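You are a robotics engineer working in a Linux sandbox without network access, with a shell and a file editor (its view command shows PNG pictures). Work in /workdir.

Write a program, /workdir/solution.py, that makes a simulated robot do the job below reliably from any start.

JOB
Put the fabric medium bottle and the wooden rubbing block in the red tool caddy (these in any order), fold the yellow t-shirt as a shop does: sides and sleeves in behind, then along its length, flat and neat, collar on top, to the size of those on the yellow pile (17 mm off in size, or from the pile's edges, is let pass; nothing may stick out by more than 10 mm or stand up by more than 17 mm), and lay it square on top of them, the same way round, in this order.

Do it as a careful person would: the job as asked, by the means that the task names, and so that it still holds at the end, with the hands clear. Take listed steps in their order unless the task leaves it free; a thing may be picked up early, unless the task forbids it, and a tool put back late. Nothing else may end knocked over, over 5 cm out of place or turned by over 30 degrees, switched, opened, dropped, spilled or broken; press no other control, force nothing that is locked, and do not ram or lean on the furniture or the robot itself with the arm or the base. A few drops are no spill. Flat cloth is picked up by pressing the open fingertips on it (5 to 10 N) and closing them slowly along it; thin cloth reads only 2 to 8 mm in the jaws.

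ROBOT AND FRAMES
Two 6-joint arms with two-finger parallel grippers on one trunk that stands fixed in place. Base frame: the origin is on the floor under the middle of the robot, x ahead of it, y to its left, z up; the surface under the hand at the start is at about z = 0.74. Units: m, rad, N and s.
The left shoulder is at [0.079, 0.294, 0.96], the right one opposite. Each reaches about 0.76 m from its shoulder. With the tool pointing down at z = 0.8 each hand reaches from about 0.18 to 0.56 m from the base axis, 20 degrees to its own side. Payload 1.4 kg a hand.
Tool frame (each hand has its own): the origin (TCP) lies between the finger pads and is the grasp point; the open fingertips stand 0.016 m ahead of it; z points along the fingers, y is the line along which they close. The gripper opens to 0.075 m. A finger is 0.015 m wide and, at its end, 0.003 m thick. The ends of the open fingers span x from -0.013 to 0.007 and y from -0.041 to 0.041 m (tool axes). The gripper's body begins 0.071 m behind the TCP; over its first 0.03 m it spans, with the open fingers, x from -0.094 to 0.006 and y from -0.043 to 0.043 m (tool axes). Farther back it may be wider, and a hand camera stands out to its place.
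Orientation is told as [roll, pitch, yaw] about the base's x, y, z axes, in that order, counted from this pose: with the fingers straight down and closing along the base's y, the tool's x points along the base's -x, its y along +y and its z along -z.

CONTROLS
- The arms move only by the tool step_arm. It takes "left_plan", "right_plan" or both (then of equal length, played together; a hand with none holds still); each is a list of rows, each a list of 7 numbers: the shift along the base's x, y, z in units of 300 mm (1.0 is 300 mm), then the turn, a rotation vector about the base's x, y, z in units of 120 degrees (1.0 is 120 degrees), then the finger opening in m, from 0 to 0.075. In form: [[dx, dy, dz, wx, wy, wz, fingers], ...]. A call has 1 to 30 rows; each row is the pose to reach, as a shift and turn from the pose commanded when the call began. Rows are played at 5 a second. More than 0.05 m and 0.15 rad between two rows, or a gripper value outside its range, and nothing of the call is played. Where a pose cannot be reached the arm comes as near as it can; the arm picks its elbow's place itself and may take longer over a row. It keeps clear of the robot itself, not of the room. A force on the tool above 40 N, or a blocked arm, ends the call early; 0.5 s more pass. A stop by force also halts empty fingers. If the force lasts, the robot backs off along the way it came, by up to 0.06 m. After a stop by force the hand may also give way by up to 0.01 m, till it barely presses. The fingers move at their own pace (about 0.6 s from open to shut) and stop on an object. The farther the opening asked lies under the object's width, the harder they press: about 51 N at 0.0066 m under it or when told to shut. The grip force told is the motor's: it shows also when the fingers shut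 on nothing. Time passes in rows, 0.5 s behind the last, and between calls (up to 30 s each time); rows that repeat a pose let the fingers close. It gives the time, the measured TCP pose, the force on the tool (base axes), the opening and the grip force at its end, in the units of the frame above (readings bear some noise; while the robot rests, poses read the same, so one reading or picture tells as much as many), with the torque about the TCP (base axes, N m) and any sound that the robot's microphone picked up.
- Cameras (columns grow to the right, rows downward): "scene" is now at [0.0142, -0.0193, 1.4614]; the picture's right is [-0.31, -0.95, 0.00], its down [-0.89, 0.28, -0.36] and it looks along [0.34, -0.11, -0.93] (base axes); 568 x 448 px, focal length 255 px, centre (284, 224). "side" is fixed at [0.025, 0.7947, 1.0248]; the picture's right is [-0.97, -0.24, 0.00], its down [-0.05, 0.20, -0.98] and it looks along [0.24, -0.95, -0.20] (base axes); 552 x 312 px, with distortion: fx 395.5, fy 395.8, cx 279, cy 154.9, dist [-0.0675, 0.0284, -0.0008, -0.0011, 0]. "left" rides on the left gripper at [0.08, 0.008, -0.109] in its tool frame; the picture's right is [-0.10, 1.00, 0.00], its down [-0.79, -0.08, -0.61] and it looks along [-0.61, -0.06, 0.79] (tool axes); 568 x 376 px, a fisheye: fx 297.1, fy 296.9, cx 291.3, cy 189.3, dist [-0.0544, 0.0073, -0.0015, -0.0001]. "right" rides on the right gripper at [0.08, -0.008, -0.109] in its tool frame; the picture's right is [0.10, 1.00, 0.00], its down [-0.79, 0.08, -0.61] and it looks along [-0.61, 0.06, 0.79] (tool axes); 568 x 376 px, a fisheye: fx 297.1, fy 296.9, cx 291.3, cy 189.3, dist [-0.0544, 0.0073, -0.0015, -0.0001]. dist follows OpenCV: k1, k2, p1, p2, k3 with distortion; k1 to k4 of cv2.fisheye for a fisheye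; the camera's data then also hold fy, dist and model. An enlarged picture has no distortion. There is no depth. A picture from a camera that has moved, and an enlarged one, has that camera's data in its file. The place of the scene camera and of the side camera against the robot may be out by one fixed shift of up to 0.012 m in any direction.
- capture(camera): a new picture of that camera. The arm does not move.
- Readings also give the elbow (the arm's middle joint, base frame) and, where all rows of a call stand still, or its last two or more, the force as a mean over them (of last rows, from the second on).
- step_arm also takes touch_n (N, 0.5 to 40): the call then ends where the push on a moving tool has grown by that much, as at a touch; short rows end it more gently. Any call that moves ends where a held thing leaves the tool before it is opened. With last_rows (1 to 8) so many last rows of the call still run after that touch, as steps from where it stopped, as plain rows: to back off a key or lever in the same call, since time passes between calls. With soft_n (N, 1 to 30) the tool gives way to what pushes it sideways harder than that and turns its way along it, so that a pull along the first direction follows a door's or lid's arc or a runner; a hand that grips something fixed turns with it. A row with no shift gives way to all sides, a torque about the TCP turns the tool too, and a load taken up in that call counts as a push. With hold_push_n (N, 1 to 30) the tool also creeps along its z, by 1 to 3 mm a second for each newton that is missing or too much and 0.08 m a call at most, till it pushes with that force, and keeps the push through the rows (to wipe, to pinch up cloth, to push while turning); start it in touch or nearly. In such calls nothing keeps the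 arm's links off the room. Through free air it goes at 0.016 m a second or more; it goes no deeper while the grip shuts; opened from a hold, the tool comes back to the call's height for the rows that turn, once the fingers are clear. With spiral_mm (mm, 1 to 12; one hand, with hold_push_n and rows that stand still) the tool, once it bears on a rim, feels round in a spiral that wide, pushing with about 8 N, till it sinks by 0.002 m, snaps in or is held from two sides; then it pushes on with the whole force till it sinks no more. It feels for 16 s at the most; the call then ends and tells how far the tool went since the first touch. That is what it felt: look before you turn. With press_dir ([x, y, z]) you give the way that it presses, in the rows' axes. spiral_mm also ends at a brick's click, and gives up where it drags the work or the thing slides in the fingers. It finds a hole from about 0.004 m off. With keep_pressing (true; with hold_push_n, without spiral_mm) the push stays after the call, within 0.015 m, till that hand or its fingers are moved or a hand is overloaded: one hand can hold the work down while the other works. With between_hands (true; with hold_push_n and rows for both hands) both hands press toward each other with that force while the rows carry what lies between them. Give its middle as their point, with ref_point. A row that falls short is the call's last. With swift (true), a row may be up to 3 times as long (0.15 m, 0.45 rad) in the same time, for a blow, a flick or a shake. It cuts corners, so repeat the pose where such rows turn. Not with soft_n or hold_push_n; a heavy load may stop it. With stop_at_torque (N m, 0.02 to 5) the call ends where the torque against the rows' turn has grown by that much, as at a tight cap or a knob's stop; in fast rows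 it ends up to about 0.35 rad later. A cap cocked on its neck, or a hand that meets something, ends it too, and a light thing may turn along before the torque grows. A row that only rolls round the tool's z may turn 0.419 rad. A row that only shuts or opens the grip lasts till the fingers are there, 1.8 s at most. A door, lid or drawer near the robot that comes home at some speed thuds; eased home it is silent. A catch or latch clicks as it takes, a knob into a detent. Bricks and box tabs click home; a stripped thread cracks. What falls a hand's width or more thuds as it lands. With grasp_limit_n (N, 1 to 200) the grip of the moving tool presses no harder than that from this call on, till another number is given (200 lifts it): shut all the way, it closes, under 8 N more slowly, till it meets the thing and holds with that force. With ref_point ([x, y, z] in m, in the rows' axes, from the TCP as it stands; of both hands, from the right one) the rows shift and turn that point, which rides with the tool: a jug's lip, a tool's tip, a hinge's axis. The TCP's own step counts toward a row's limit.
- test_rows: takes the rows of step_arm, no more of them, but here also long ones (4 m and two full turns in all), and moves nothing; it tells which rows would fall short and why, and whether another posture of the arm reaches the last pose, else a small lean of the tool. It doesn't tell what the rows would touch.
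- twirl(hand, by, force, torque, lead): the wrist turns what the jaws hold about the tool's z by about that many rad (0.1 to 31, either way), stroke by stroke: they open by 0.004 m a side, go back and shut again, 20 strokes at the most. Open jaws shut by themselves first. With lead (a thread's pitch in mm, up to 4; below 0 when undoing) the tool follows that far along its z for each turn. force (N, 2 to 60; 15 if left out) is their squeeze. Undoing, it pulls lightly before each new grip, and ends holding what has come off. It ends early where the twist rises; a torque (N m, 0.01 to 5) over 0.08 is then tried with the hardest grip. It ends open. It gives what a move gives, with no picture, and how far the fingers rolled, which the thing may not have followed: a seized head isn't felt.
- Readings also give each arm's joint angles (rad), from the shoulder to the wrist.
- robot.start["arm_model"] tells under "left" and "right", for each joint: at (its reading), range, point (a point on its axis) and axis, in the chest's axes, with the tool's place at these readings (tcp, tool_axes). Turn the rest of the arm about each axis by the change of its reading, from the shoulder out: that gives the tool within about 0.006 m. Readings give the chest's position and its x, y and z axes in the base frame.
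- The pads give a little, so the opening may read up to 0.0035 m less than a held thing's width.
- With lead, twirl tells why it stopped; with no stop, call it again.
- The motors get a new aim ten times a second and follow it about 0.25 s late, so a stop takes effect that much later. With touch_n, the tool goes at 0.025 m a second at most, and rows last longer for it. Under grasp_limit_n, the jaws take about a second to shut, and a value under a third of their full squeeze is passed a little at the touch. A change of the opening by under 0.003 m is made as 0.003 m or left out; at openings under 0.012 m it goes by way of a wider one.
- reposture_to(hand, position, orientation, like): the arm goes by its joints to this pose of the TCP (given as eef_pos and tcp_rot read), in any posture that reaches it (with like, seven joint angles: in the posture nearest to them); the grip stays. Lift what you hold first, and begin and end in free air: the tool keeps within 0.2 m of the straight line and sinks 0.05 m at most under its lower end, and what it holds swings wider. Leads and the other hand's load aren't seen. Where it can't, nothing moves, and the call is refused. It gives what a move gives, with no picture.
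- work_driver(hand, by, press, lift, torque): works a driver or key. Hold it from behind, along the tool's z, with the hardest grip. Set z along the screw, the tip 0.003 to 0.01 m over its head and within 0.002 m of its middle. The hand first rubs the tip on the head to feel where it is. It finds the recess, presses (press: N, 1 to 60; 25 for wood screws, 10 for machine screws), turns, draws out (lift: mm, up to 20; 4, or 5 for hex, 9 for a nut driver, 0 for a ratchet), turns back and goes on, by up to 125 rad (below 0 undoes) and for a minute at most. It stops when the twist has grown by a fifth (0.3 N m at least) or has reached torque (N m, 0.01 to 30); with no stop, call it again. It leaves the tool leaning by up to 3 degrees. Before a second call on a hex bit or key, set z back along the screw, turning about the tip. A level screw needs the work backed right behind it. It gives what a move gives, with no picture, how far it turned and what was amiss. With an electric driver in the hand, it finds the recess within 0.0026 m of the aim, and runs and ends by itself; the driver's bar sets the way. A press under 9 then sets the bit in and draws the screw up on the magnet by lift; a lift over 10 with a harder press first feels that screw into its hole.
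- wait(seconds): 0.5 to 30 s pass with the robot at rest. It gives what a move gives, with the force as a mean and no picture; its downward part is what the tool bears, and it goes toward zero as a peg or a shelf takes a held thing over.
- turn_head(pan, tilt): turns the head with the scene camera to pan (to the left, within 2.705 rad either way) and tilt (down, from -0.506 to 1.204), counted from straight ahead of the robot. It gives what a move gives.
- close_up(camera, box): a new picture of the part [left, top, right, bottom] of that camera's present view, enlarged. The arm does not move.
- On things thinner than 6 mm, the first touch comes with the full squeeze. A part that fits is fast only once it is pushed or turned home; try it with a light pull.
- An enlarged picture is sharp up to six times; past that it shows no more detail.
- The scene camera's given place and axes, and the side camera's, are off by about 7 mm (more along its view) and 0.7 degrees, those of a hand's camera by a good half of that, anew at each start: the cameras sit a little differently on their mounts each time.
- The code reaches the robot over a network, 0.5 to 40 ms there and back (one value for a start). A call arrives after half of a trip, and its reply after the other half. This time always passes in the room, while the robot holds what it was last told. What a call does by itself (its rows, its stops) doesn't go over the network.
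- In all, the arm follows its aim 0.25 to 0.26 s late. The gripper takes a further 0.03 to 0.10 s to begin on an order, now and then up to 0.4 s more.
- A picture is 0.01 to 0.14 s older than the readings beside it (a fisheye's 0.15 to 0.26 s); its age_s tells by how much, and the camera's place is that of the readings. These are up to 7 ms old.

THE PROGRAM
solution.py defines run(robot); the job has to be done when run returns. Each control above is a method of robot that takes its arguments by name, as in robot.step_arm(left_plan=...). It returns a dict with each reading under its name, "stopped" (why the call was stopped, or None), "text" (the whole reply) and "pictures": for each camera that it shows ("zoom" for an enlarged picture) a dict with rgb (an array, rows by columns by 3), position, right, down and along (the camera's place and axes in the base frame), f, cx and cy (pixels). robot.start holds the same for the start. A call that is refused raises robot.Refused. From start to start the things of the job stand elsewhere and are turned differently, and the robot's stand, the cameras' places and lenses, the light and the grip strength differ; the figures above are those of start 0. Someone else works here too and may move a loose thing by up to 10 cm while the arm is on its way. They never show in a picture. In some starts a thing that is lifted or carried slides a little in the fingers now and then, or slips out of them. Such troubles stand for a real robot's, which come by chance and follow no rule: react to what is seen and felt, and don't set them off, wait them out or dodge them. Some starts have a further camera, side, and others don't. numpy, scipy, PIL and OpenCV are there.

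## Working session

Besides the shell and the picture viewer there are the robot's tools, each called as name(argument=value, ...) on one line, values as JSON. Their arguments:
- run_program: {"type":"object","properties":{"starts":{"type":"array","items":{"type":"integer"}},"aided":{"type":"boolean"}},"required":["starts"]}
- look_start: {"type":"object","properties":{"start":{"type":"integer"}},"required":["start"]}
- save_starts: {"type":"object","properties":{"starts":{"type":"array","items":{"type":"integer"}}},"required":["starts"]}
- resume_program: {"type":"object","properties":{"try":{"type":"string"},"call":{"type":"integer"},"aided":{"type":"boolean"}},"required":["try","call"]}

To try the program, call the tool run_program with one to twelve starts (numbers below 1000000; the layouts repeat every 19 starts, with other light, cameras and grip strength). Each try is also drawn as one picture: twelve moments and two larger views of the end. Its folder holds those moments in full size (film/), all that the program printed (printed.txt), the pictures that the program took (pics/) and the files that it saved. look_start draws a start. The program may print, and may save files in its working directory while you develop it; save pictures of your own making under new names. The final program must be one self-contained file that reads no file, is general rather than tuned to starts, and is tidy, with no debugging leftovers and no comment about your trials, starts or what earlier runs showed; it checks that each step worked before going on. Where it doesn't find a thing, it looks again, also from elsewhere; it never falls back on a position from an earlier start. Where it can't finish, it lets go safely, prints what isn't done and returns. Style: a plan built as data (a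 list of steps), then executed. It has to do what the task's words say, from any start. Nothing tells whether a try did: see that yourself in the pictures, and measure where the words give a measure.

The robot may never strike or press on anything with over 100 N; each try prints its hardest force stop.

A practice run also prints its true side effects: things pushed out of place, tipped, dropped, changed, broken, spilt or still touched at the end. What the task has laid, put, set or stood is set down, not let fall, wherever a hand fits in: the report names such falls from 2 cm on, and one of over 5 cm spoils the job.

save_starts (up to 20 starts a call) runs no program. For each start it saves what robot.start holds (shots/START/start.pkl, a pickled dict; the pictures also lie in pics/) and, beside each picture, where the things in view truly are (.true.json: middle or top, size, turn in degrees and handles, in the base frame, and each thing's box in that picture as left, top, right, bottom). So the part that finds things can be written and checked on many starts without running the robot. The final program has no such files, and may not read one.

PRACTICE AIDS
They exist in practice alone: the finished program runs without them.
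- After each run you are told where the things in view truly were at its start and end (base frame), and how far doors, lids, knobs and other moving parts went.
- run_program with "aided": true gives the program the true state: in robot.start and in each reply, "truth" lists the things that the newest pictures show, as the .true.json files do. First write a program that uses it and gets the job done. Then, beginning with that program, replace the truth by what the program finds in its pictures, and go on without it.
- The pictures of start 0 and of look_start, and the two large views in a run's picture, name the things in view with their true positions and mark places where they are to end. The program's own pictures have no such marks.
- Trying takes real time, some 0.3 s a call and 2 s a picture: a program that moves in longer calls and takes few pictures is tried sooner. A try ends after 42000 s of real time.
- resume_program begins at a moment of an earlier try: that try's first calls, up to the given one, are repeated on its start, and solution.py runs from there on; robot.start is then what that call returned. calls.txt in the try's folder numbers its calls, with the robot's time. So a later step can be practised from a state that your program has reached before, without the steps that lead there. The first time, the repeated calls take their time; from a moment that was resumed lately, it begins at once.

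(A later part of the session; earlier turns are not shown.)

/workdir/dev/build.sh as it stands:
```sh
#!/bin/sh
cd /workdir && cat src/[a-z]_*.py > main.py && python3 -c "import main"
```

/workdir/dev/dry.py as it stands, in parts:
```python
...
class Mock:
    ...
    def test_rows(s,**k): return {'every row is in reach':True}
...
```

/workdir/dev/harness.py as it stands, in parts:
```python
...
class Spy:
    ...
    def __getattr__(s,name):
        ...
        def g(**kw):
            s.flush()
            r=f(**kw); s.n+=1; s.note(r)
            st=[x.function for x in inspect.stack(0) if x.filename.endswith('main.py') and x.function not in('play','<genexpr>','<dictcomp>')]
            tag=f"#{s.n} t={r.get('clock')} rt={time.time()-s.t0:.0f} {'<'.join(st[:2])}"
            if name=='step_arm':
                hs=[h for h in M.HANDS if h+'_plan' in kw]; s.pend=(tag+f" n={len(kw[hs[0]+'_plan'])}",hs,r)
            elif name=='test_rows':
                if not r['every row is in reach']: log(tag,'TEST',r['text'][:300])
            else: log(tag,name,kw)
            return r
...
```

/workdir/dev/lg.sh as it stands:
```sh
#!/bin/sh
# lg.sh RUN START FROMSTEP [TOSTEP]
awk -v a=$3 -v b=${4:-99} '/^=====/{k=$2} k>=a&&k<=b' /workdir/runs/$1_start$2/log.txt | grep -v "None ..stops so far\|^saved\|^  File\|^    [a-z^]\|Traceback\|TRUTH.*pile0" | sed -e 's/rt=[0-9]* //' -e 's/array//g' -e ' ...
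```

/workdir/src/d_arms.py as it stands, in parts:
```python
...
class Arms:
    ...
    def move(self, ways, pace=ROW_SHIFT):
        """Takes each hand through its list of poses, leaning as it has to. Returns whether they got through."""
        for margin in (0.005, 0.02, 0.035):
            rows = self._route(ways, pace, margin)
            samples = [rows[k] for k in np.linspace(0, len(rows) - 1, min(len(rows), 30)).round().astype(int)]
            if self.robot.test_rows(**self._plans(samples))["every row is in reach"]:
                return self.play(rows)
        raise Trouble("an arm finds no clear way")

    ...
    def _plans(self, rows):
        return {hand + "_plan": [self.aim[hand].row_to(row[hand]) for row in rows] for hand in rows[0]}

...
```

```bash
cd /workdir; python3 - <<'E'
import re
p='src/d_arms.py'; s=open(p).read()
s=s.replace('''if self.robot.test_rows(**self._plans(samples))["every row is in reach"]:''','''if "fall short" not in self.robot.test_rows(**self._plans(samples))["text"]:''')
open(p,'w').write(s)
p='dev/harness.py'; s=open(p).read()
s=s.replace("if not r['every row is in reach']:","if 'fall short' in r['text']:")
open(p,'w').write(s)
E
grep -n "in reach" dev/*.py | head; sh dev/build.sh
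```

```text
dev/dry.py:17:    def test_rows(s,**k): return {'every row is in reach':True}
```

```bash
cd /workdir; sed -i "s/return {'every row is in reach':True}/return {'text':'every row is in reach'}/" dev/dry.py; python3 -c "import main"
```

```text
(no output)
```

run_program(starts=[10,18,2,4,9,17], aided=true)

```text
start 10: the program ran to its end; ended at 151 s after 147 calls; force stops 1, the hardest at 44 N; side effects: none; picture: runs/017_start10/film.png
truly, at the start (base frame, m): fabric medium bottle middle [0.328, 0.014, 0.79], turned -85.0 degrees; tool caddy top [0.398, 0.195, 0.744], turned -90.0 degrees; wooden rubbing block middle [0.43, 0.013, 0.757], turned -71.0 degrees; yellow t-shirt middle [0.474, -0.19, 0.742], its own corners (two of the hem, then the upper outer ends) [[0.243, -0.023, 0.742], [0.243, -0.356, 0.742], [0.589, -0.442, 0.743], [0.589, 0.062, 0.743]], the middle of its top edge [0.677, -0.19, 0.742], 100% lying open; red tool caddy middle [0.398, 0.195, 0.76], turned -90.0 degrees; folded yellow t-shirt middle [0.368, -0.542, 0.771], turned -95.0 degrees; folded yellow t-shirt middle [0.378, -0.544, 0.75], turned -98.0 degrees
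truly, at the end (base frame, m): fabric medium bottle middle [0.355, 0.221, 0.794], turned -60.0 degrees; tool caddy top [0.398, 0.195, 0.744], turned -90.0 degrees; wooden rubbing block middle [0.43, 0.194, 0.761], turned -77.0 degrees; yellow t-shirt middle [0.474, -0.078, 0.747], its own corners (two of the hem, then the upper outer ends) [[0.26, -0.018, 0.742], [0.241, -0.091, 0.742], [0.58, -0.023, 0.741], [0.59, -0.134, 0.753]], the middle of its top edge [0.666, -0.114, 0.742], 52% lying open; folded yellow t-shirt middle [0.367, -0.533, 0.771], turned -95.0 degrees; folded yellow t-shirt middle [0.378, -0.543, 0.75], turned -98.0 degrees; red tool caddy middle [0.398, 0.195, 0.76], turned -90.0 degrees
FAILED at 6 Trouble('the pile does not come within reach of both hands')

start 18: the program ran to its end; ended at 218 s after 177 calls; force stops 0; side effects: tee pile was pushed out of place; picture: runs/017_start18/film.png
truly, at the start (base frame, m): fabric medium bottle middle [0.271, 0.187, 0.79], turned -87.0 degrees; tool caddy top [0.348, 0.295, 0.744], turned -90.0 degrees; wooden rubbing block middle [0.315, 0.126, 0.757], turned -94.0 degrees; yellow t-shirt middle [0.424, -0.09, 0.742], its own corners (two of the hem, then the upper outer ends) [[0.193, 0.077, 0.742], [0.193, -0.256, 0.742], [0.539, -0.342, 0.743], [0.539, 0.162, 0.743]], the middle of its top edge [0.627, -0.09, 0.742], 100% lying open; red tool caddy middle [0.348, 0.295, 0.76], turned -90.0 degrees
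truly, at the end (base frame, m): fabric medium bottle middle [0.299, 0.32, 0.794], turned -36.0 degrees; tool caddy top [0.348, 0.295, 0.744], turned -90.0 degrees; wooden rubbing block middle [0.383, 0.305, 0.761], turned -75.0 degrees; yellow t-shirt middle [0.376, -0.483, 0.792], its own corners (two of the hem, then the upper outer ends) [[0.445, -0.475, 0.797], [0.386, -0.575, 0.762], [0.447, -0.497, 0.788], [0.463, -0.497, 0.79]], the middle of its top edge [0.494, -0.512, 0.763], 32% lying open; red tool caddy middle [0.348, 0.295, 0.76], turned -90.0 degrees

start 2: the program ran to its end; ended at 112 s after 107 calls; force stops 0; side effects: none; picture: runs/017_start2/film.png
truly, at the start (base frame, m): fabric medium bottle middle [0.3, -0.044, 0.79], turned -109.0 degrees; tool caddy top [0.448, 0.095, 0.744], turned -90.0 degrees; wooden rubbing block middle [0.458, -0.025, 0.757], turned -112.0 degrees; yellow t-shirt middle [0.524, -0.29, 0.742], its own corners (two of the hem, then the upper outer ends) [[0.293, -0.123, 0.742], [0.293, -0.456, 0.742], [0.639, -0.542, 0.743], [0.639, -0.038, 0.743]], the middle of its top edge [0.727, -0.29, 0.742], 100% lying open; red tool caddy middle [0.448, 0.095, 0.76], turned -90.0 degrees
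truly, at the end (base frame, m): fabric medium bottle middle [0.413, 0.12, 0.794], turned -85.0 degrees; tool caddy top [0.448, 0.095, 0.744], turned -90.0 degrees; wooden rubbing block middle [0.491, 0.101, 0.761], turned -78.0 degrees; yellow t-shirt middle [0.524, -0.29, 0.742], its own corners (two of the hem, then the upper outer ends) [[0.293, -0.123, 0.742], [0.293, -0.456, 0.742], [0.639, -0.542, 0.743], [0.639, -0.038, 0.743]], the middle of its top edge [0.727, -0.29, 0.742], 100% lying open
FAILED at 3 Trouble('the fingers get no hold on the shirt')

start 4: the program ran to its end; ended at 177 s after 138 calls; force stops 0; side effects: none; picture: runs/017_start4/film.png
truly, at the start (base frame, m): fabric medium bottle middle [0.442, 0.109, 0.79], turned -67.0 degrees; tool caddy top [0.498, 0.245, 0.744], turned -90.0 degrees; wooden rubbing block middle [0.563, 0.14, 0.757], turned -83.0 degrees; yellow t-shirt middle [0.574, -0.14, 0.742], its own corners (two of the hem, then the upper outer ends) [[0.343, 0.027, 0.742], [0.343, -0.306, 0.742], [0.689, -0.392, 0.743], [0.689, 0.113, 0.743]], the middle of its top edge [0.777, -0.14, 0.742], 100% lying open; red tool caddy middle [0.498, 0.245, 0.76], turned -90.0 degrees
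truly, at the end (base frame, m): fabric medium bottle middle [0.461, 0.284, 0.794], turned -53.0 degrees; tool caddy top [0.497, 0.249, 0.744], turned -91.0 degrees; wooden rubbing block middle [0.54, 0.256, 0.761], turned -76.0 degrees; yellow t-shirt middle [0.417, -0.451, 0.793], its own corners (two of the hem, then the upper outer ends) [[0.5, -0.409, 0.789], [0.493, -0.53, 0.785], [0.494, -0.449, 0.788], [0.49, -0.461, 0.794]], the middle of its top edge [0.53, -0.461, 0.783], 30% lying open; red tool caddy middle [0.497, 0.249, 0.76], turned -91.0 degrees

start 9: the program ran to its end; ended at 102 s after 85 calls; force stops 0; side effects: none; picture: runs/017_start9/film.png
truly, at the start (base frame, m): fabric medium bottle middle [0.438, 0.046, 0.79], turned -65.0 degrees; tool caddy top [0.498, 0.195, 0.744], turned -90.0 degrees; wooden rubbing block middle [0.526, 0.044, 0.757], turned -95.0 degrees; yellow t-shirt middle [0.574, -0.19, 0.742], its own corners (two of the hem, then the upper outer ends) [[0.343, -0.023, 0.742], [0.343, -0.356, 0.742], [0.689, -0.442, 0.743], [0.689, 0.063, 0.743]], the middle of its top edge [0.777, -0.19, 0.742], 100% lying open; red tool caddy middle [0.498, 0.195, 0.76], turned -90.0 degrees
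truly, at the end (base frame, m): fabric medium bottle middle [0.453, 0.217, 0.794], turned -51.0 degrees; tool caddy top [0.498, 0.195, 0.744], turned -90.0 degrees; wooden rubbing block middle [0.531, 0.203, 0.761], turned -80.0 degrees; yellow t-shirt middle [0.488, -0.081, 0.745], its own corners (two of the hem, then the upper outer ends) [[0.283, -0.04, 0.714], [0.29, -0.074, 0.705], [0.6, -0.018, 0.741], [0.596, -0.137, 0.747]], the middle of its top edge [0.682, -0.105, 0.742], 50% lying open
FAILED at 6 Trouble('the pile does not come within reach of both hands')

start 17: the program ran to its end; ended at 100 s after 104 calls; force stops 0; side effects: none; picture: runs/017_start17/film.png
truly, at the start (base frame, m): fabric medium bottle middle [0.247, -0.006, 0.79], turned -114.0 degrees; tool caddy top [0.348, 0.145, 0.744], turned -90.0 degrees; wooden rubbing block middle [0.443, 0.043, 0.757], turned -90.0 degrees; yellow t-shirt middle [0.424, -0.24, 0.742], its own corners (two of the hem, then the upper outer ends) [[0.193, -0.073, 0.742], [0.193, -0.406, 0.742], [0.539, -0.492, 0.743], [0.539, 0.012, 0.743]], the middle of its top edge [0.627, -0.24, 0.742], 100% lying open; red tool caddy middle [0.348, 0.145, 0.76], turned -90.0 degrees
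truly, at the end (base frame, m): fabric medium bottle middle [0.331, 0.158, 0.794], turned -86.0 degrees; tool caddy top [0.369, 0.122, 0.744], turned -92.0 degrees; wooden rubbing block middle [0.48, 0.027, 0.757], turned -78.0 degrees; yellow t-shirt middle [0.424, -0.24, 0.742], its own corners (two of the hem, then the upper outer ends) [[0.193, -0.073, 0.742], [0.193, -0.406, 0.742], [0.539, -0.492, 0.742], [0.54, 0.012, 0.742]], the middle of its top edge [0.627, -0.24, 0.742], 100% lying open; title plaque middle [0.468, 0.625, 0.767], turned -90.0 degrees; flank fin middle [0.528, 0.574, 0.771], turned -90.0 degrees
FAILED at 2 Trouble('the block is not in the caddy')
```

View /workdir/runs/017_start4/film.png

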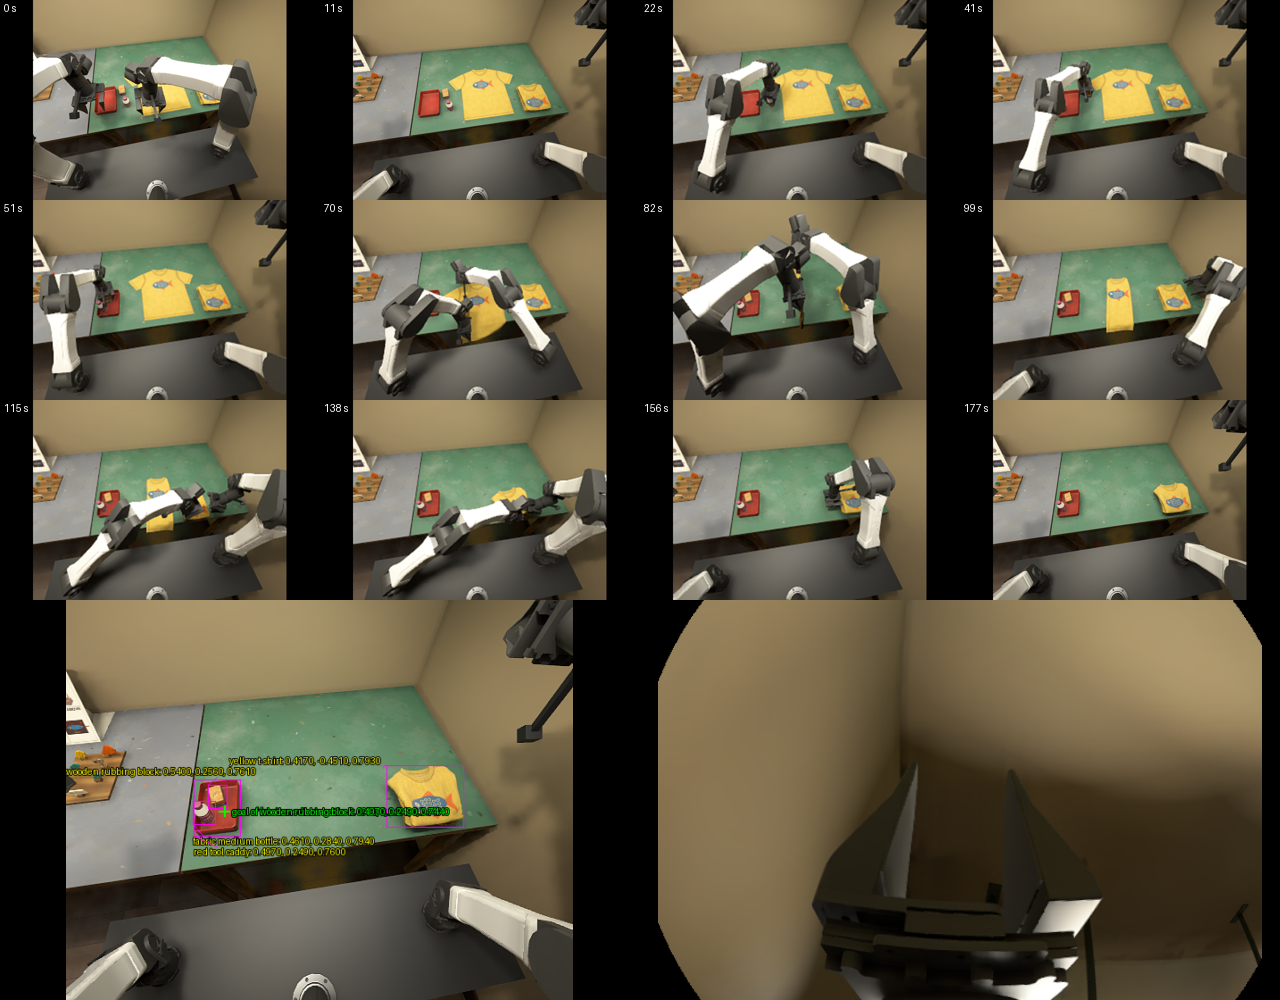

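```bash
cd /workdir; W=170 dev/lg.sh 017 4 3
```

```text
===== 3 take the shirt by the hem
#56 look<locate_shirt close_up
 > register (([ 0.0002, -0.0001, -0. , -0. , 0. , 0. ]), 1474)
#58 t=57.7 move<pinch n=13 L p=[ 0.3714 -0.056 0.8042] e=[ 9 -1 1] lean=[ 0 2 -1] F=[-4.0, 3.4, 0.4] w=0.0446 g=0.0
#59 sight<pinch capture
 > register (([ 0.0114, 0.0005, -0. , 0.0576, -0.0348, 0.0438]), 958)
#60 t=58.7 pinch<take_hem n=2 L p=[ 0.361 -0.0494 0.7716] e=[-1 5 4] lean=[0 0 1] F=[-0.1, 1.5, 2.2] w=0.0446 g=0.1
#61 t=59.4 settle<pinch n=1 L p=[ 0.3654 -0.0564 0.7689] e=[2 2 1] lean=[0 1 0] F=[-6.9, 8.3, 1.3] w=0.0446 g=0.0
#62 t=62.1 touch_down<pinch n=11 L p=[ 0.3634 -0.0552 0.743 ] e=[0 3 6] lean=[0 0 0] F=[-4.0, 7.0, 9.2] w=0.0445 g=0.1
#63 t=64.0 grip<pinch n=1 L p=[ 0.3632 -0.0587 0.7426] e=[0 0 6] lean=[ 0 0 -1] F=[-1.2, 2.9, 8.0] w=0.0029 g=53.3
#65 t=66.5 move<carry_cloth n=8 L p=[0.2305 0.0056 0.7485] e=[ 0 6 -2] lean=[ 1 -18 -17] F=[3.3, -2.9, -2.7] w=0.0029 g=53.5
offsets {'left': ([ 0.0187, 0.0114, -0.0019]), 'right': ([-0.0142, -0.0072, 0.0102])}
TRUTH (last seen) yellow t-shirt {'centre': [0.436, -0.084, 0.739], 'corners': [[0.209, 0.057, 0.72], [0.297, -0.236, 0.74], [0.651, -0.149, 0.742], [0.543, 0.166, 0.743]
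TRUTH (last seen) pile {'centre': [0.444, -0.469, 0.771], 'yaw': -92.0, 'tilt': 0}
===== 4 take the shirt by the shoulder
#66 look<locate_shirt close_up
 > register (([ 0.0043, -0.0201, 0. , 0. , 0. , 0.0534]), 538)
#68 t=70.3 move<pinch n=15 R p=[ 0.6029 -0.0043 0.8125] e=[ 4 -1 10] lean=[-3 43 3] F=[-10.3, -7.0, -0.2] w=0.045 g=0.1
#69 sight<pinch capture
 > register (([ 0.0154, 0.0052, 0.0038, 0.0451, -0.0432, -0.0303]), 574)
#70 t=71.5 pinch<take_shoulder n=3 R p=[ 0.6021 -0.0044 0.7767] e=[ 3 -1 9] lean=[-3 37 3] F=[-0.4, 0.3, 2.4] w=0.045 g=0.1
#71 t=74.3 touch_down<pinch n=11 R p=[ 0.6026 -0.0047 0.7499] e=[ 4 -1 6] lean=[-3 37 3] F=[-6.0, -2.9, 8.8] w=0.045 g=0.1
#72 t=75.8 grip<pinch n=1 R p=[ 0.6048 -0.0044 0.748 ] e=[ 6 -1 6] lean=[-3 37 3] F=[-11.2, -6.4, 9.4] w=0.0025 g=52.8
offsets {'left': ([ 0.0187, 0.0114, -0.0019]), 'right': ([ 0.0012, -0.002 , 0.0082])}
TRUTH (last seen) yellow t-shirt {'centre': [0.443, -0.075, 0.739], 'corners': [[0.211, 0.052, 0.718], [0.293, -0.226, 0.731], [0.611, -0.225, 0.741], [0.544, 0.166, 0.74
TRUTH (last seen) pile {'centre': [0.444, -0.469, 0.771], 'yaw': -92.0, 'tilt': 0}
===== 5 fold the sides and sleeves in behind
#74 t=82.3 move<carry_cloth n=25 L p=[ 0.2688 -0.0627 1.0319] e=[ 7 1 -1] lean=[ 0 -5 -19] F=[-1.8, 3.1, -1.1] w=0.0029 g=53.1
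#74 t=82.3 move<carry_cloth n=25 R p=[ 0.6437 -0.0947 1.0313] e=[-2 2 -1] lean=[-6 53 9] F=[-3.5, -0.9, 1.4] w=0.0025 g=52.9
#75 t=87.6 move<carry_cloth n=24 L p=[0.2691 0.0017 0.7559] e=[2 1 1] lean=[ -3 -15 -5] F=[-0.6, -0.6, 2.0] w=0.0027 g=53.3
#75 t=87.6 move<carry_cloth n=24 R p=[ 0.6452 -0.0369 0.7523] e=[-7 -4 -3] lean=[-6 42 5] F=[-4.0, -2.2, 4.1] w=0.0025 g=53.1
#76 t=88.3 settle<fold_sides n=1 R p=[ 0.6478 -0.033 0.7524] e=[-4 -3 -3] lean=[-6 43 5] F=[-12.0, -7.2, 4.2] w=0.0025 g=52.9
#77 t=89.6 let_go<fold_sides n=1 L p=[0.2666 0.0115 0.7523] e=[-1 3 -3] lean=[ -3 -16 -5] F=[3.3, -4.3, -3.0] w=0.0238 g=0.0
#77 t=89.6 let_go<fold_sides n=1 R p=[ 0.6541 -0.0219 0.7557] e=[1 0 1] lean=[-6 44 7] F=[-8.4, -5.3, 2.6] w=0.0243 g=0.1
#79 t=93.8 move<let_go n=18 L p=[0.3746 0.4241 1.1148] e=[-5 4 -5] lean=[17 58 0] F=[-2.4, -1.6, -3.5] w=0.0446 g=0.1
#79 t=93.8 move<let_go n=18 R p=[ 0.4205 -0.4274 1.2816] e=[ 0 -7 2] lean=[-17 82 1] F=[-1.3, 0.2, -2.6] w=0.0454 g=0.1
offsets {'left': ([ 0.0187, 0.0114, -0.0019]), 'right': ([ 0.0012, -0.002 , 0.0082])}
TRUTH (last seen) yellow t-shirt {'centre': [0.483, -0.088, 0.745], 'corners': [[0.262, -0.144, 0.713], [0.676, -0.177, 0.748], [0.68, -0.024, 0.746], [0.266, 0.02, 0.738
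TRUTH (last seen) pile {'centre': [0.444, -0.469, 0.771], 'yaw': -92.0, 'tilt': 0}
===== 6 draw the pile within reach of both hands
#80 look<shirt_points close_up
 > side_line (Frame(origin=([0.2547, 0.0165]), angle=np.float64(-6.318258157042425)), np.float64(0.0017703645292135427))
 > side_line (Frame(origin=([ 0.2395, -0.1577]), angle=np.float64(-5.776543996427992)), np.float64(0.004074351040054132))
 > measure_strip (Frame(origin=([ 0.6878, -0.1173]), angle=np.float64(-6.047401076735209)), np.float64(0.1726816663582673))
#81 look<see_print close_up
 > register (([ 0.0207, 0.0175, 0. , -0. , -0. , -0.0495]), 662)
 > see_pile Frame(origin=([ 0.4461, -0.4738]), angle=np.float64(-1.8428073109790062))
#83 t=97.7 move<push_pile n=14 R p=[ 0.464 -0.5667 0.8228] e=[-1 -6 -4] lean=[-91 4 0] F=[-7.7, 5.1, -0.3] w=0.075 g=0.0
#84 sight<push_pile capture
 > register (([ 0.0006, -0.0076, 0.0067, -0.0289, -0.0136, -0.0322]), 362)
#86 t=99.0 move<push_pile n=3 R p=[ 0.4634 -0.5904 0.801 ] e=[-1 0 -1] lean=[-93 4 0] F=[0.5, 0.6, 2.3] w=0.075 g=0.0
#87 t=99.9 push_pile<fetch_pile n=2 R p=[ 0.4608 -0.5896 0.7708] e=[-4 1 -3] lean=[-93 3 -1] F=[-7.5, 6.1, 1.9] w=0.075 g=0.0
#88 t=102.7 touch_down<push_pile n=11 R p=[ 0.462 -0.5905 0.7615] e=[-3 0 6] lean=[-93 3 -1] F=[-2.9, 3.9, 1.6] w=0.075 g=0.0
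#89 t=105.8 push_pile<fetch_pile n=13 R p=[ 0.4102 -0.4115 0.7564] e=[ 3 -10 6] lean=[-90 3 1] F=[4.7, -4.8, -0.2] w=0.0749 g=0.1
#90 t=106.5 push_pile<fetch_pile n=1 R p=[ 0.4081 -0.4227 0.7658] e=[ 1 -1 3] lean=[-91 1 0] F=[1.6, -0.7, -3.4] w=0.075 g=0.0
#92 t=110.2 move<park n=16 R p=[ 0.4149 -0.4254 1.2815] e=[-5 -5 1] lean=[-18 79 1] F=[-1.8, 1.7, -2.6] w=0.045 g=0.0
#93 look<see_print close_up
 > register (([ 0.0106, 0.0123, 0. , -0. , -0. , -0.041 ]), 588)
 > see_pile Frame(origin=([ 0.407 , -0.3092]), angle=np.float64(-0.152160850418122))
offsets {'left': ([ 0.0187, 0.0114, -0.0019]), 'right': ([ 0.0018, -0.0097, 0.0149])}
TRUTH (last seen) yellow t-shirt {'centre': [0.483, -0.088, 0.745], 'corners': [[0.262, -0.144, 0.713], [0.676, -0.177, 0.748], [0.68, -0.024, 0.746], [0.266, 0.02, 0.738
TRUTH (last seen) pile {'centre': [0.406, -0.304, 0.771], 'yaw': -90.0, 'tilt': 0}
===== 7 fold the shirt along its length and lay it on the pile
#94 look<shirt_points close_up
 > side_line (Frame(origin=([0.2563, 0.0164]), angle=np.float64(-6.329180489655637)), np.float64(0.001968206188759161))
 > side_line (Frame(origin=([ 0.2379, -0.1573]), angle=np.float64(-5.8352888510611285)), np.float64(0.004130290212064972))
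 > measure_strip (Frame(origin=([ 0.6886, -0.1175]), angle=np.float64(-6.082234670358383)), np.float64(0.17265309446284546))
#96 t=114.8 move<fold_onto_pile n=17 L p=[ 0.3235 -0.2345 0.8406] e=[1 6 1] lean=[-80 34 3] F=[-1.1, 1.4, 2.2] w=0.0446 g=0.0
#96 t=114.8 move<fold_onto_pile n=17 R p=[ 0.3194 -0.3746 0.8485] e=[-2 3 9] lean=[79 26 1] F=[1.7, -1.3, 1.1] w=0.045 g=0.1
#97 sight<fold_onto_pile capture
 > register (([-0.0032, -0.0132, 0.0048, -0.0094, 0.0049, -0.0084]), 52)
#98 sight<fold_onto_pile capture
 > register (([-0.0015, -0.0092, -0.0036, -0.0244, -0.0407, -0.0087]), 298)
#100 t=116.7 move<pinch n=6 L p=[ 0.4725 -0.0205 0.8047] e=[7 4 2] lean=[-84 37 2] F=[-6.4, 4.3, 0.3] w=0.0446 g=0.2
#100 t=116.7 move<pinch n=6 R p=[ 0.4455 -0.1581 0.8089] e=[-5 3 6] lean=[75 26 0] F=[-4.1, -0.4, 2.2] w=0.045 g=0.0
#101 sight<pinch capture
 > register (([-0.0233, -0.0083, -0.0033, 0.0044, 0.0189, -0.0504]), 166)
#102 sight<pinch capture
 > register (([-0.0095, -0.0007, -0.0044, -0.017 , -0.0556, 0.0012]), 792)
#103 t=118.1 pinch<fold_onto_pile n=3 L p=[ 0.4679 -0.0276 0.7718] e=[ 3 -3 4] lean=[-86 27 0] F=[-8.3, 5.3, 0.6] w=0.0446 g=0.1
#103 t=118.1 pinch<fold_onto_pile n=3 R p=[ 0.4447 -0.1602 0.7742] e=[-6 1 6] lean=[73 26 1] F=[-6.2, -0.6, 2.1] w=0.045 g=0.0
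#104 t=118.8 settle<pinch n=1 L p=[ 0.463 -0.0221 0.768 ] e=[0 1 0] lean=[-86 25 0] F=[3.1, -1.5, 0.4] w=0.0446 g=0.0
#104 t=118.8 settle<pinch n=1 R p=[ 0.4517 -0.1603 0.7746] e=[-3 1 7] lean=[73 26 0] F=[-6.9, -1.3, 2.1] w=0.045 g=0.0
#105 t=121.5 touch_down<pinch n=11 L p=[ 0.4618 -0.0213 0.7472] e=[-1 2 6] lean=[-86 25 -1] F=[1.6, -0.9, 11.9] w=0.0446 g=0.0
#105 t=121.5 touch_down<pinch n=11 R p=[ 0.452 -0.1598 0.7472] e=[-3 2 6] lean=[73 26 0] F=[-0.6, -0.2, 5.2] w=0.045 g=0.5
#106 t=127.0 grip<pinch n=1 L p=[ 0.4592 -0.0246 0.7482] e=[-4 -1 6] lean=[-86 26 -1] F=[3.9, -2.0, 8.9] w=0.0072 g=11.8
#106 t=127.0 grip<pinch n=1 R p=[ 0.4524 -0.1585 0.746 ] e=[-2 3 6] lean=[73 26 1] F=[-3.1, -0.4, 8.0] w=0.0065 g=5.8
#108 t=130.1 move<carry_cloth n=12 L p=[ 0.4844 -0.0166 1.0108] e=[2 0 0] lean=[-86 38 6] F=[1.1, -0.2, -2.4] w=0.0068 g=9.5
#108 t=130.1 move<carry_cloth n=12 R p=[ 0.4654 -0.1648 1.0182] e=[5 2 3] lean=[74 27 -1] F=[-7.7, -2.4, -3.9] w=0.0032 g=53.2
#110 t=134.8 move<carry_cloth n=16 L p=[ 0.5272 -0.2369 0.9957] e=[2 2 5] lean=[-74 70 17] F=[-10.5, 10.9, -3.1] w=0.0067 g=8.0
#110 t=134.8 move<carry_cloth n=16 R p=[ 0.5262 -0.3798 0.9956] e=[ 1 -2 4] lean=[78 26 -9] F=[-0.8, 0.4, 1.3] w=0.0032 g=53.0
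#111 t=138.3 move<carry_cloth n=15 L p=[ 0.301 -0.2388 0.8033] e=[ 0 -1 1] lean=[-81 30 9] F=[4.1, -10.4, -0.1] w=0.0067 g=8.4
#111 t=138.3 move<carry_cloth n=15 R p=[ 0.3108 -0.3748 0.8052] e=[3 3 3] lean=[79 27 -1] F=[4.1, -0.8, 2.5] w=0.0032 g=53.2
#112 t=139.5 let_go<fold_onto_pile n=1 L p=[ 0.2924 -0.2359 0.8003] e=[ 0 2 -2] lean=[-81 29 9] F=[4.1, -12.1, -1.3] w=0.0238 g=0.0
#112 t=139.5 let_go<fold_onto_pile n=1 R p=[ 0.3009 -0.3755 0.8043] e=[1 2 2] lean=[79 26 0] F=[4.1, -1.5, -0.8] w=0.0243 g=0.1
#114 t=143.9 move<let_go n=19 L p=[0.376 0.4216 1.115 ] e=[-4 2 -5] lean=[16 59 0] F=[-1.8, -2.1, -2.9] w=0.0446 g=0.1
#114 t=143.9 move<let_go n=19 R p=[ 0.4173 -0.4125 1.2766] e=[-3 8 -3] lean=[-12 79 0] F=[-2.5, -0.5, -4.0] w=0.0452 g=0.1
offsets {'left': ([ 0.0187, 0.0114, -0.0019]), 'right': ([ 0.0004, -0.0189, 0.0113])}
TRUTH (last seen) yellow t-shirt {'centre': [0.391, -0.297, 0.794], 'corners': [[0.274, -0.228, 0.786], [0.302, -0.386, 0.798], [0.503, -0.385, 0.805], [0.458, -0.17, 0.7
TRUTH (last seen) pile {'centre': [0.406, -0.304, 0.771], 'yaw': -90.0, 'tilt': 0}
===== 8 slide the pile back to its place
#115 look<see_print close_up
#117 t=148.2 move<push_pile n=18 R p=[ 0.3881 -0.1619 0.8288] e=[-6 1 2] lean=[ 88 -10 1] F=[-4.4, -3.4, 0.0] w=0.075 g=0.0
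#119 t=149.4 move<push_pile n=3 R p=[ 0.3877 -0.192 0.8029] e=[-6 1 1] lean=[ 89 -11 1] F=[3.1, 4.1, -1.0] w=0.075 g=0.1
#120 t=150.3 push_pile<return_pile n=2 R p=[ 0.389 -0.1913 0.7768] e=[-5 2 3] lean=[ 89 -11 0] F=[-0.2, 0.8, 2.5] w=0.075 g=0.1
#121 t=153.0 touch_down<push_pile n=11 R p=[ 0.3901 -0.1901 0.7654] e=[-4 3 6] lean=[ 89 -11 0] F=[-1.9, -1.6, 3.0] w=0.075 g=0.0
#122 t=156.1 push_pile<return_pile n=13 R p=[ 0.4292 -0.3722 0.7533] e=[-7 9 6] lean=[ 86 -10 0] F=[-5.4, 5.0, 6.9] w=0.075 g=0.0
#123 t=156.8 push_pile<return_pile n=1 R p=[ 0.4364 -0.3577 0.7622] e=[0 4 3] lean=[ 89 -11 -1] F=[0.4, 0.2, -2.9] w=0.075 g=0.0
#125 t=161.4 move<park n=20 R p=[ 0.4179 -0.4126 1.2804] e=[-2 7 0] lean=[-13 79 0] F=[1.2, -0.8, 3.9] w=0.045 g=0.0
#126 look<see_print close_up
#128 t=165.6 move<push_pile n=17 R p=[ 0.4206 -0.3078 0.8342] e=[-7 4 7] lean=[ 78 -11 1] F=[0.2, 0.5, 1.7] w=0.075 g=0.1
#130 t=166.7 move<push_pile n=3 R p=[ 0.421 -0.3371 0.8102] e=[-6 5 8] lean=[ 78 -11 0] F=[-0.6, 1.3, 1.8] w=0.075 g=0.1
#131 t=167.7 push_pile<return_pile n=2 R p=[ 0.4219 -0.3374 0.7823] e=[-5 4 8] lean=[ 79 -11 0] F=[0.0, 0.2, 2.8] w=0.075 g=0.1
#132 t=170.4 touch_down<push_pile n=11 R p=[ 0.4238 -0.337 0.771 ] e=[-3 5 6] lean=[ 79 -11 0] F=[0.5, -0.1, 2.0] w=0.075 g=0.1
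#133 t=171.7 push_pile<return_pile n=4 R p=[ 0.4138 -0.3755 0.7635] e=[-8 6 6] lean=[ 86 -11 1] F=[5.0, 2.9, -3.6] w=0.075 g=0.0
#134 t=172.4 push_pile<return_pile n=1 R p=[ 0.422 -0.3574 0.7755] e=[0 4 6] lean=[ 89 -11 -1] F=[0.1, 0.3, -4.1] w=0.075 g=0.1
#136 t=177.0 move<park n=20 R p=[ 0.4168 -0.4114 1.2825] e=[-3 9 3] lean=[-13 79 0] F=[1.3, -1.6, -0.8] w=0.045 g=0.0
#137 look<see_print close_up
offsets {'left': ([ 0.0187, 0.0114, -0.0019]), 'right': ([ 0.0004, -0.0189, 0.0113])}
TRUTH (last seen) yellow t-shirt {'centre': [0.417, -0.451, 0.793], 'corners': [[0.314, -0.362, 0.787], [0.314, -0.523, 0.798], [0.513, -0.555, 0.805], [0.509, -0.346, 0.
TRUTH (last seen) pile {'centre': [0.431, -0.459, 0.771], 'yaw': -100.0, 'tilt': 0}
#138 look close_up
TRUTH end yellow t-shirt {'centre': [0.417, -0.451, 0.793], 'corners': [[0.314, -0.362, 0.787], [0.314, -0.523, 0.798], [0.513, -0.555, 0.805], [0.509, -0.346, 0.771]], '
TRUTH end pile {'centre': [0.431, -0.459, 0.771], 'yaw': -100.0, 'tilt': 0}
```

```bash
cd /workdir; ls runs/017_start4/pics | grep png | tr '\n' ' '; cat dev/zo.py; grep "TRUTH end" runs/017_start4/log.txt runs/017_start18/log.txt
```

```text
000_left.png 000_right.png 000_scene.png 000_side.png 004_scene.png 005_zoom.png 008_left.png 009_right.png 013_scene.png 014_zoom.png 015_zoom.png 018_left.png 030_left.png 038_zoom.png 039_zoom.png 043_left.png 053_left.png 063_zoom.png 064_zoom.png 068_left.png 076_zoom.png 080_right.png 095_zoom.png 096_zoom.png 099_right.png 110_zoom.png 111_zoom.png 115_left.png 116_right.png 119_left.png 120_right.png 136_zoom.png 149_zoom.png 162_zoom.png 163_zoom.png """zo.py RUN starts(comma) from_index [max]: ortho views of zoom pictures"""
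import sys,glob,json; sys.path.insert(0,'/workdir/dev'); sys.path.insert(0,'/workdir')
from cam import load
from main import *
run=sys.argv[1]; starts=sys.argv[2].split(','); first=int(sys.argv[3]); mx=int(sys.argv[4]) if len(sys.argv)>4 else 4
box=eval(sys.argv[5]) if len(sys.argv)>5 else (.14,.76,-.48,.14); cell=float(sys.argv[6]) if len(sys.argv)>6 else .0016
rows=[]
for s in starts:
    fs=[f for f in sorted(glob.glob(f'/workdir/runs/{run}_start{s}/pics/*_zoom.png')) if int(f.split('/')[-1][:3])>=first]
    row=[]
    for f in fs:
        p=load(f); v=View(p)
        g=np.stack(np.meshgrid(np.arange(box[1],box[0],-cell),np.arange(box[3],box[2],-cell),indexing='ij'),-1)
        px=(v.project(raised(g,.745))-.5).astype(np.float32)
        im=cv2.remap(np.ascontiguousarray(p['rgb']),px[...,0],px[...,1],cv2.INTER_AREA)
        if (im.sum(2)>0).mean()<.55 and len(sys.argv)<=5: continue
        cv2.putText(im,f'{s}:'+f.split('/')[-1][:3],(3,14),0,.5,(255,255,255),1)
        row.append(im)
    row=row[:mx]; row+=[row[0]*0]*(mx-len(row)); rows.append(np.hstack(row))
cv2.imwrite('/workdir/dev/t.png',np.vstack(rows)[...,::-1])
runs/017_start4/log.txt:TRUTH end yellow t-shirt {'centre': [0.417, -0.451, 0.793], 'corners': [[0.314, -0.362, 0.787], [0.314, -0.523, 0.798], [0.513, -0.555, 0.805], [0.509, -0.346, 0.771]], 'top_z': 0.816, 'own_corners': [[0.5, -0.409, 0.789], [0.493, -0.53, 0.785], [0.494, -0.449, 0.788], [0.49, -0.461, 0.794]], 'lies_open': 0.3, 'neck': [0.53, -0.461, 0.783]}
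runs/017_start4/log.txt:TRUTH end pile {'centre': [0.431, -0.459, 0.771], 'yaw': -100.0, 'tilt': 0}
runs/017_start4/log.txt:TRUTH end pile0 {'centre': [0.44, -0.463, 0.75], 'yaw': -97.0, 'tilt': 0}
runs/017_start18/log.txt:TRUTH end yellow t-shirt {'centre': [0.376, -0.483, 0.792], 'corners': [[0.247, -0.539, 0.792], [0.493, -0.559, 0.766], [0.502, -0.393, 0.774], [0.306, -0.372, 0.791]], 'top_z': 0.82, 'own_corners': [[0.445, -0.475, 0.797], [0.386, -0.575, 0.762], [0.447, -0.497, 0.788], [0.463, -0.497, 0.79]], 'lies_open': 0.32, 'neck': [0.494, -0.512, 0.763]}
runs/017_start18/log.txt:TRUTH end pile {'centre': [0.369, -0.44, 0.773], 'yaw': -91.0, 'tilt': 5}
runs/017_start18/log.txt:TRUTH end pile0 {'centre': [0.392, -0.508, 0.75], 'yaw': -94.0, 'tilt': 0}
```

```bash
cd /workdir; cat > dev/sheet.py <<'E'
"""sheet.py cols cellw files...: contact sheet -> dev/t.png"""
import sys,cv2,numpy as np
cols=int(sys.argv[1]); w=int(sys.argv[2]); ims=[]
for f in sys.argv[3:]:
    im=cv2.imread(f); h=int(w*0.8); s=min(w/im.shape[1],h/im.shape[0]); im=cv2.resize(im,None,fx=s,fy=s,interpolation=cv2.INTER_AREA)
    c=np.zeros((h,w,3),np.uint8); c[:im.shape[0],:im.shape[1]]=im[:h,:w]
    cv2.putText(c,f.split('_start')[-1].replace('/pics','').replace('.png',''),(3,14),0,.5,(255,255,255),1); ims.append(c)
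while len(ims)%cols: ims.append(ims[0]*0)
cv2.imwrite('/workdir/dev/t.png',np.vstack([np.hstack(ims[i:i+cols]) for i in range(0,len(ims),cols)]))
E
P=runs/017_start4/pics; python3 dev/sheet.py 3 520 $P/095_zoom.png $P/111_zoom.png $P/119_left.png $P/120_right.png $P/136_zoom.png $P/163_zoom.png
```

```text
(no output)
```

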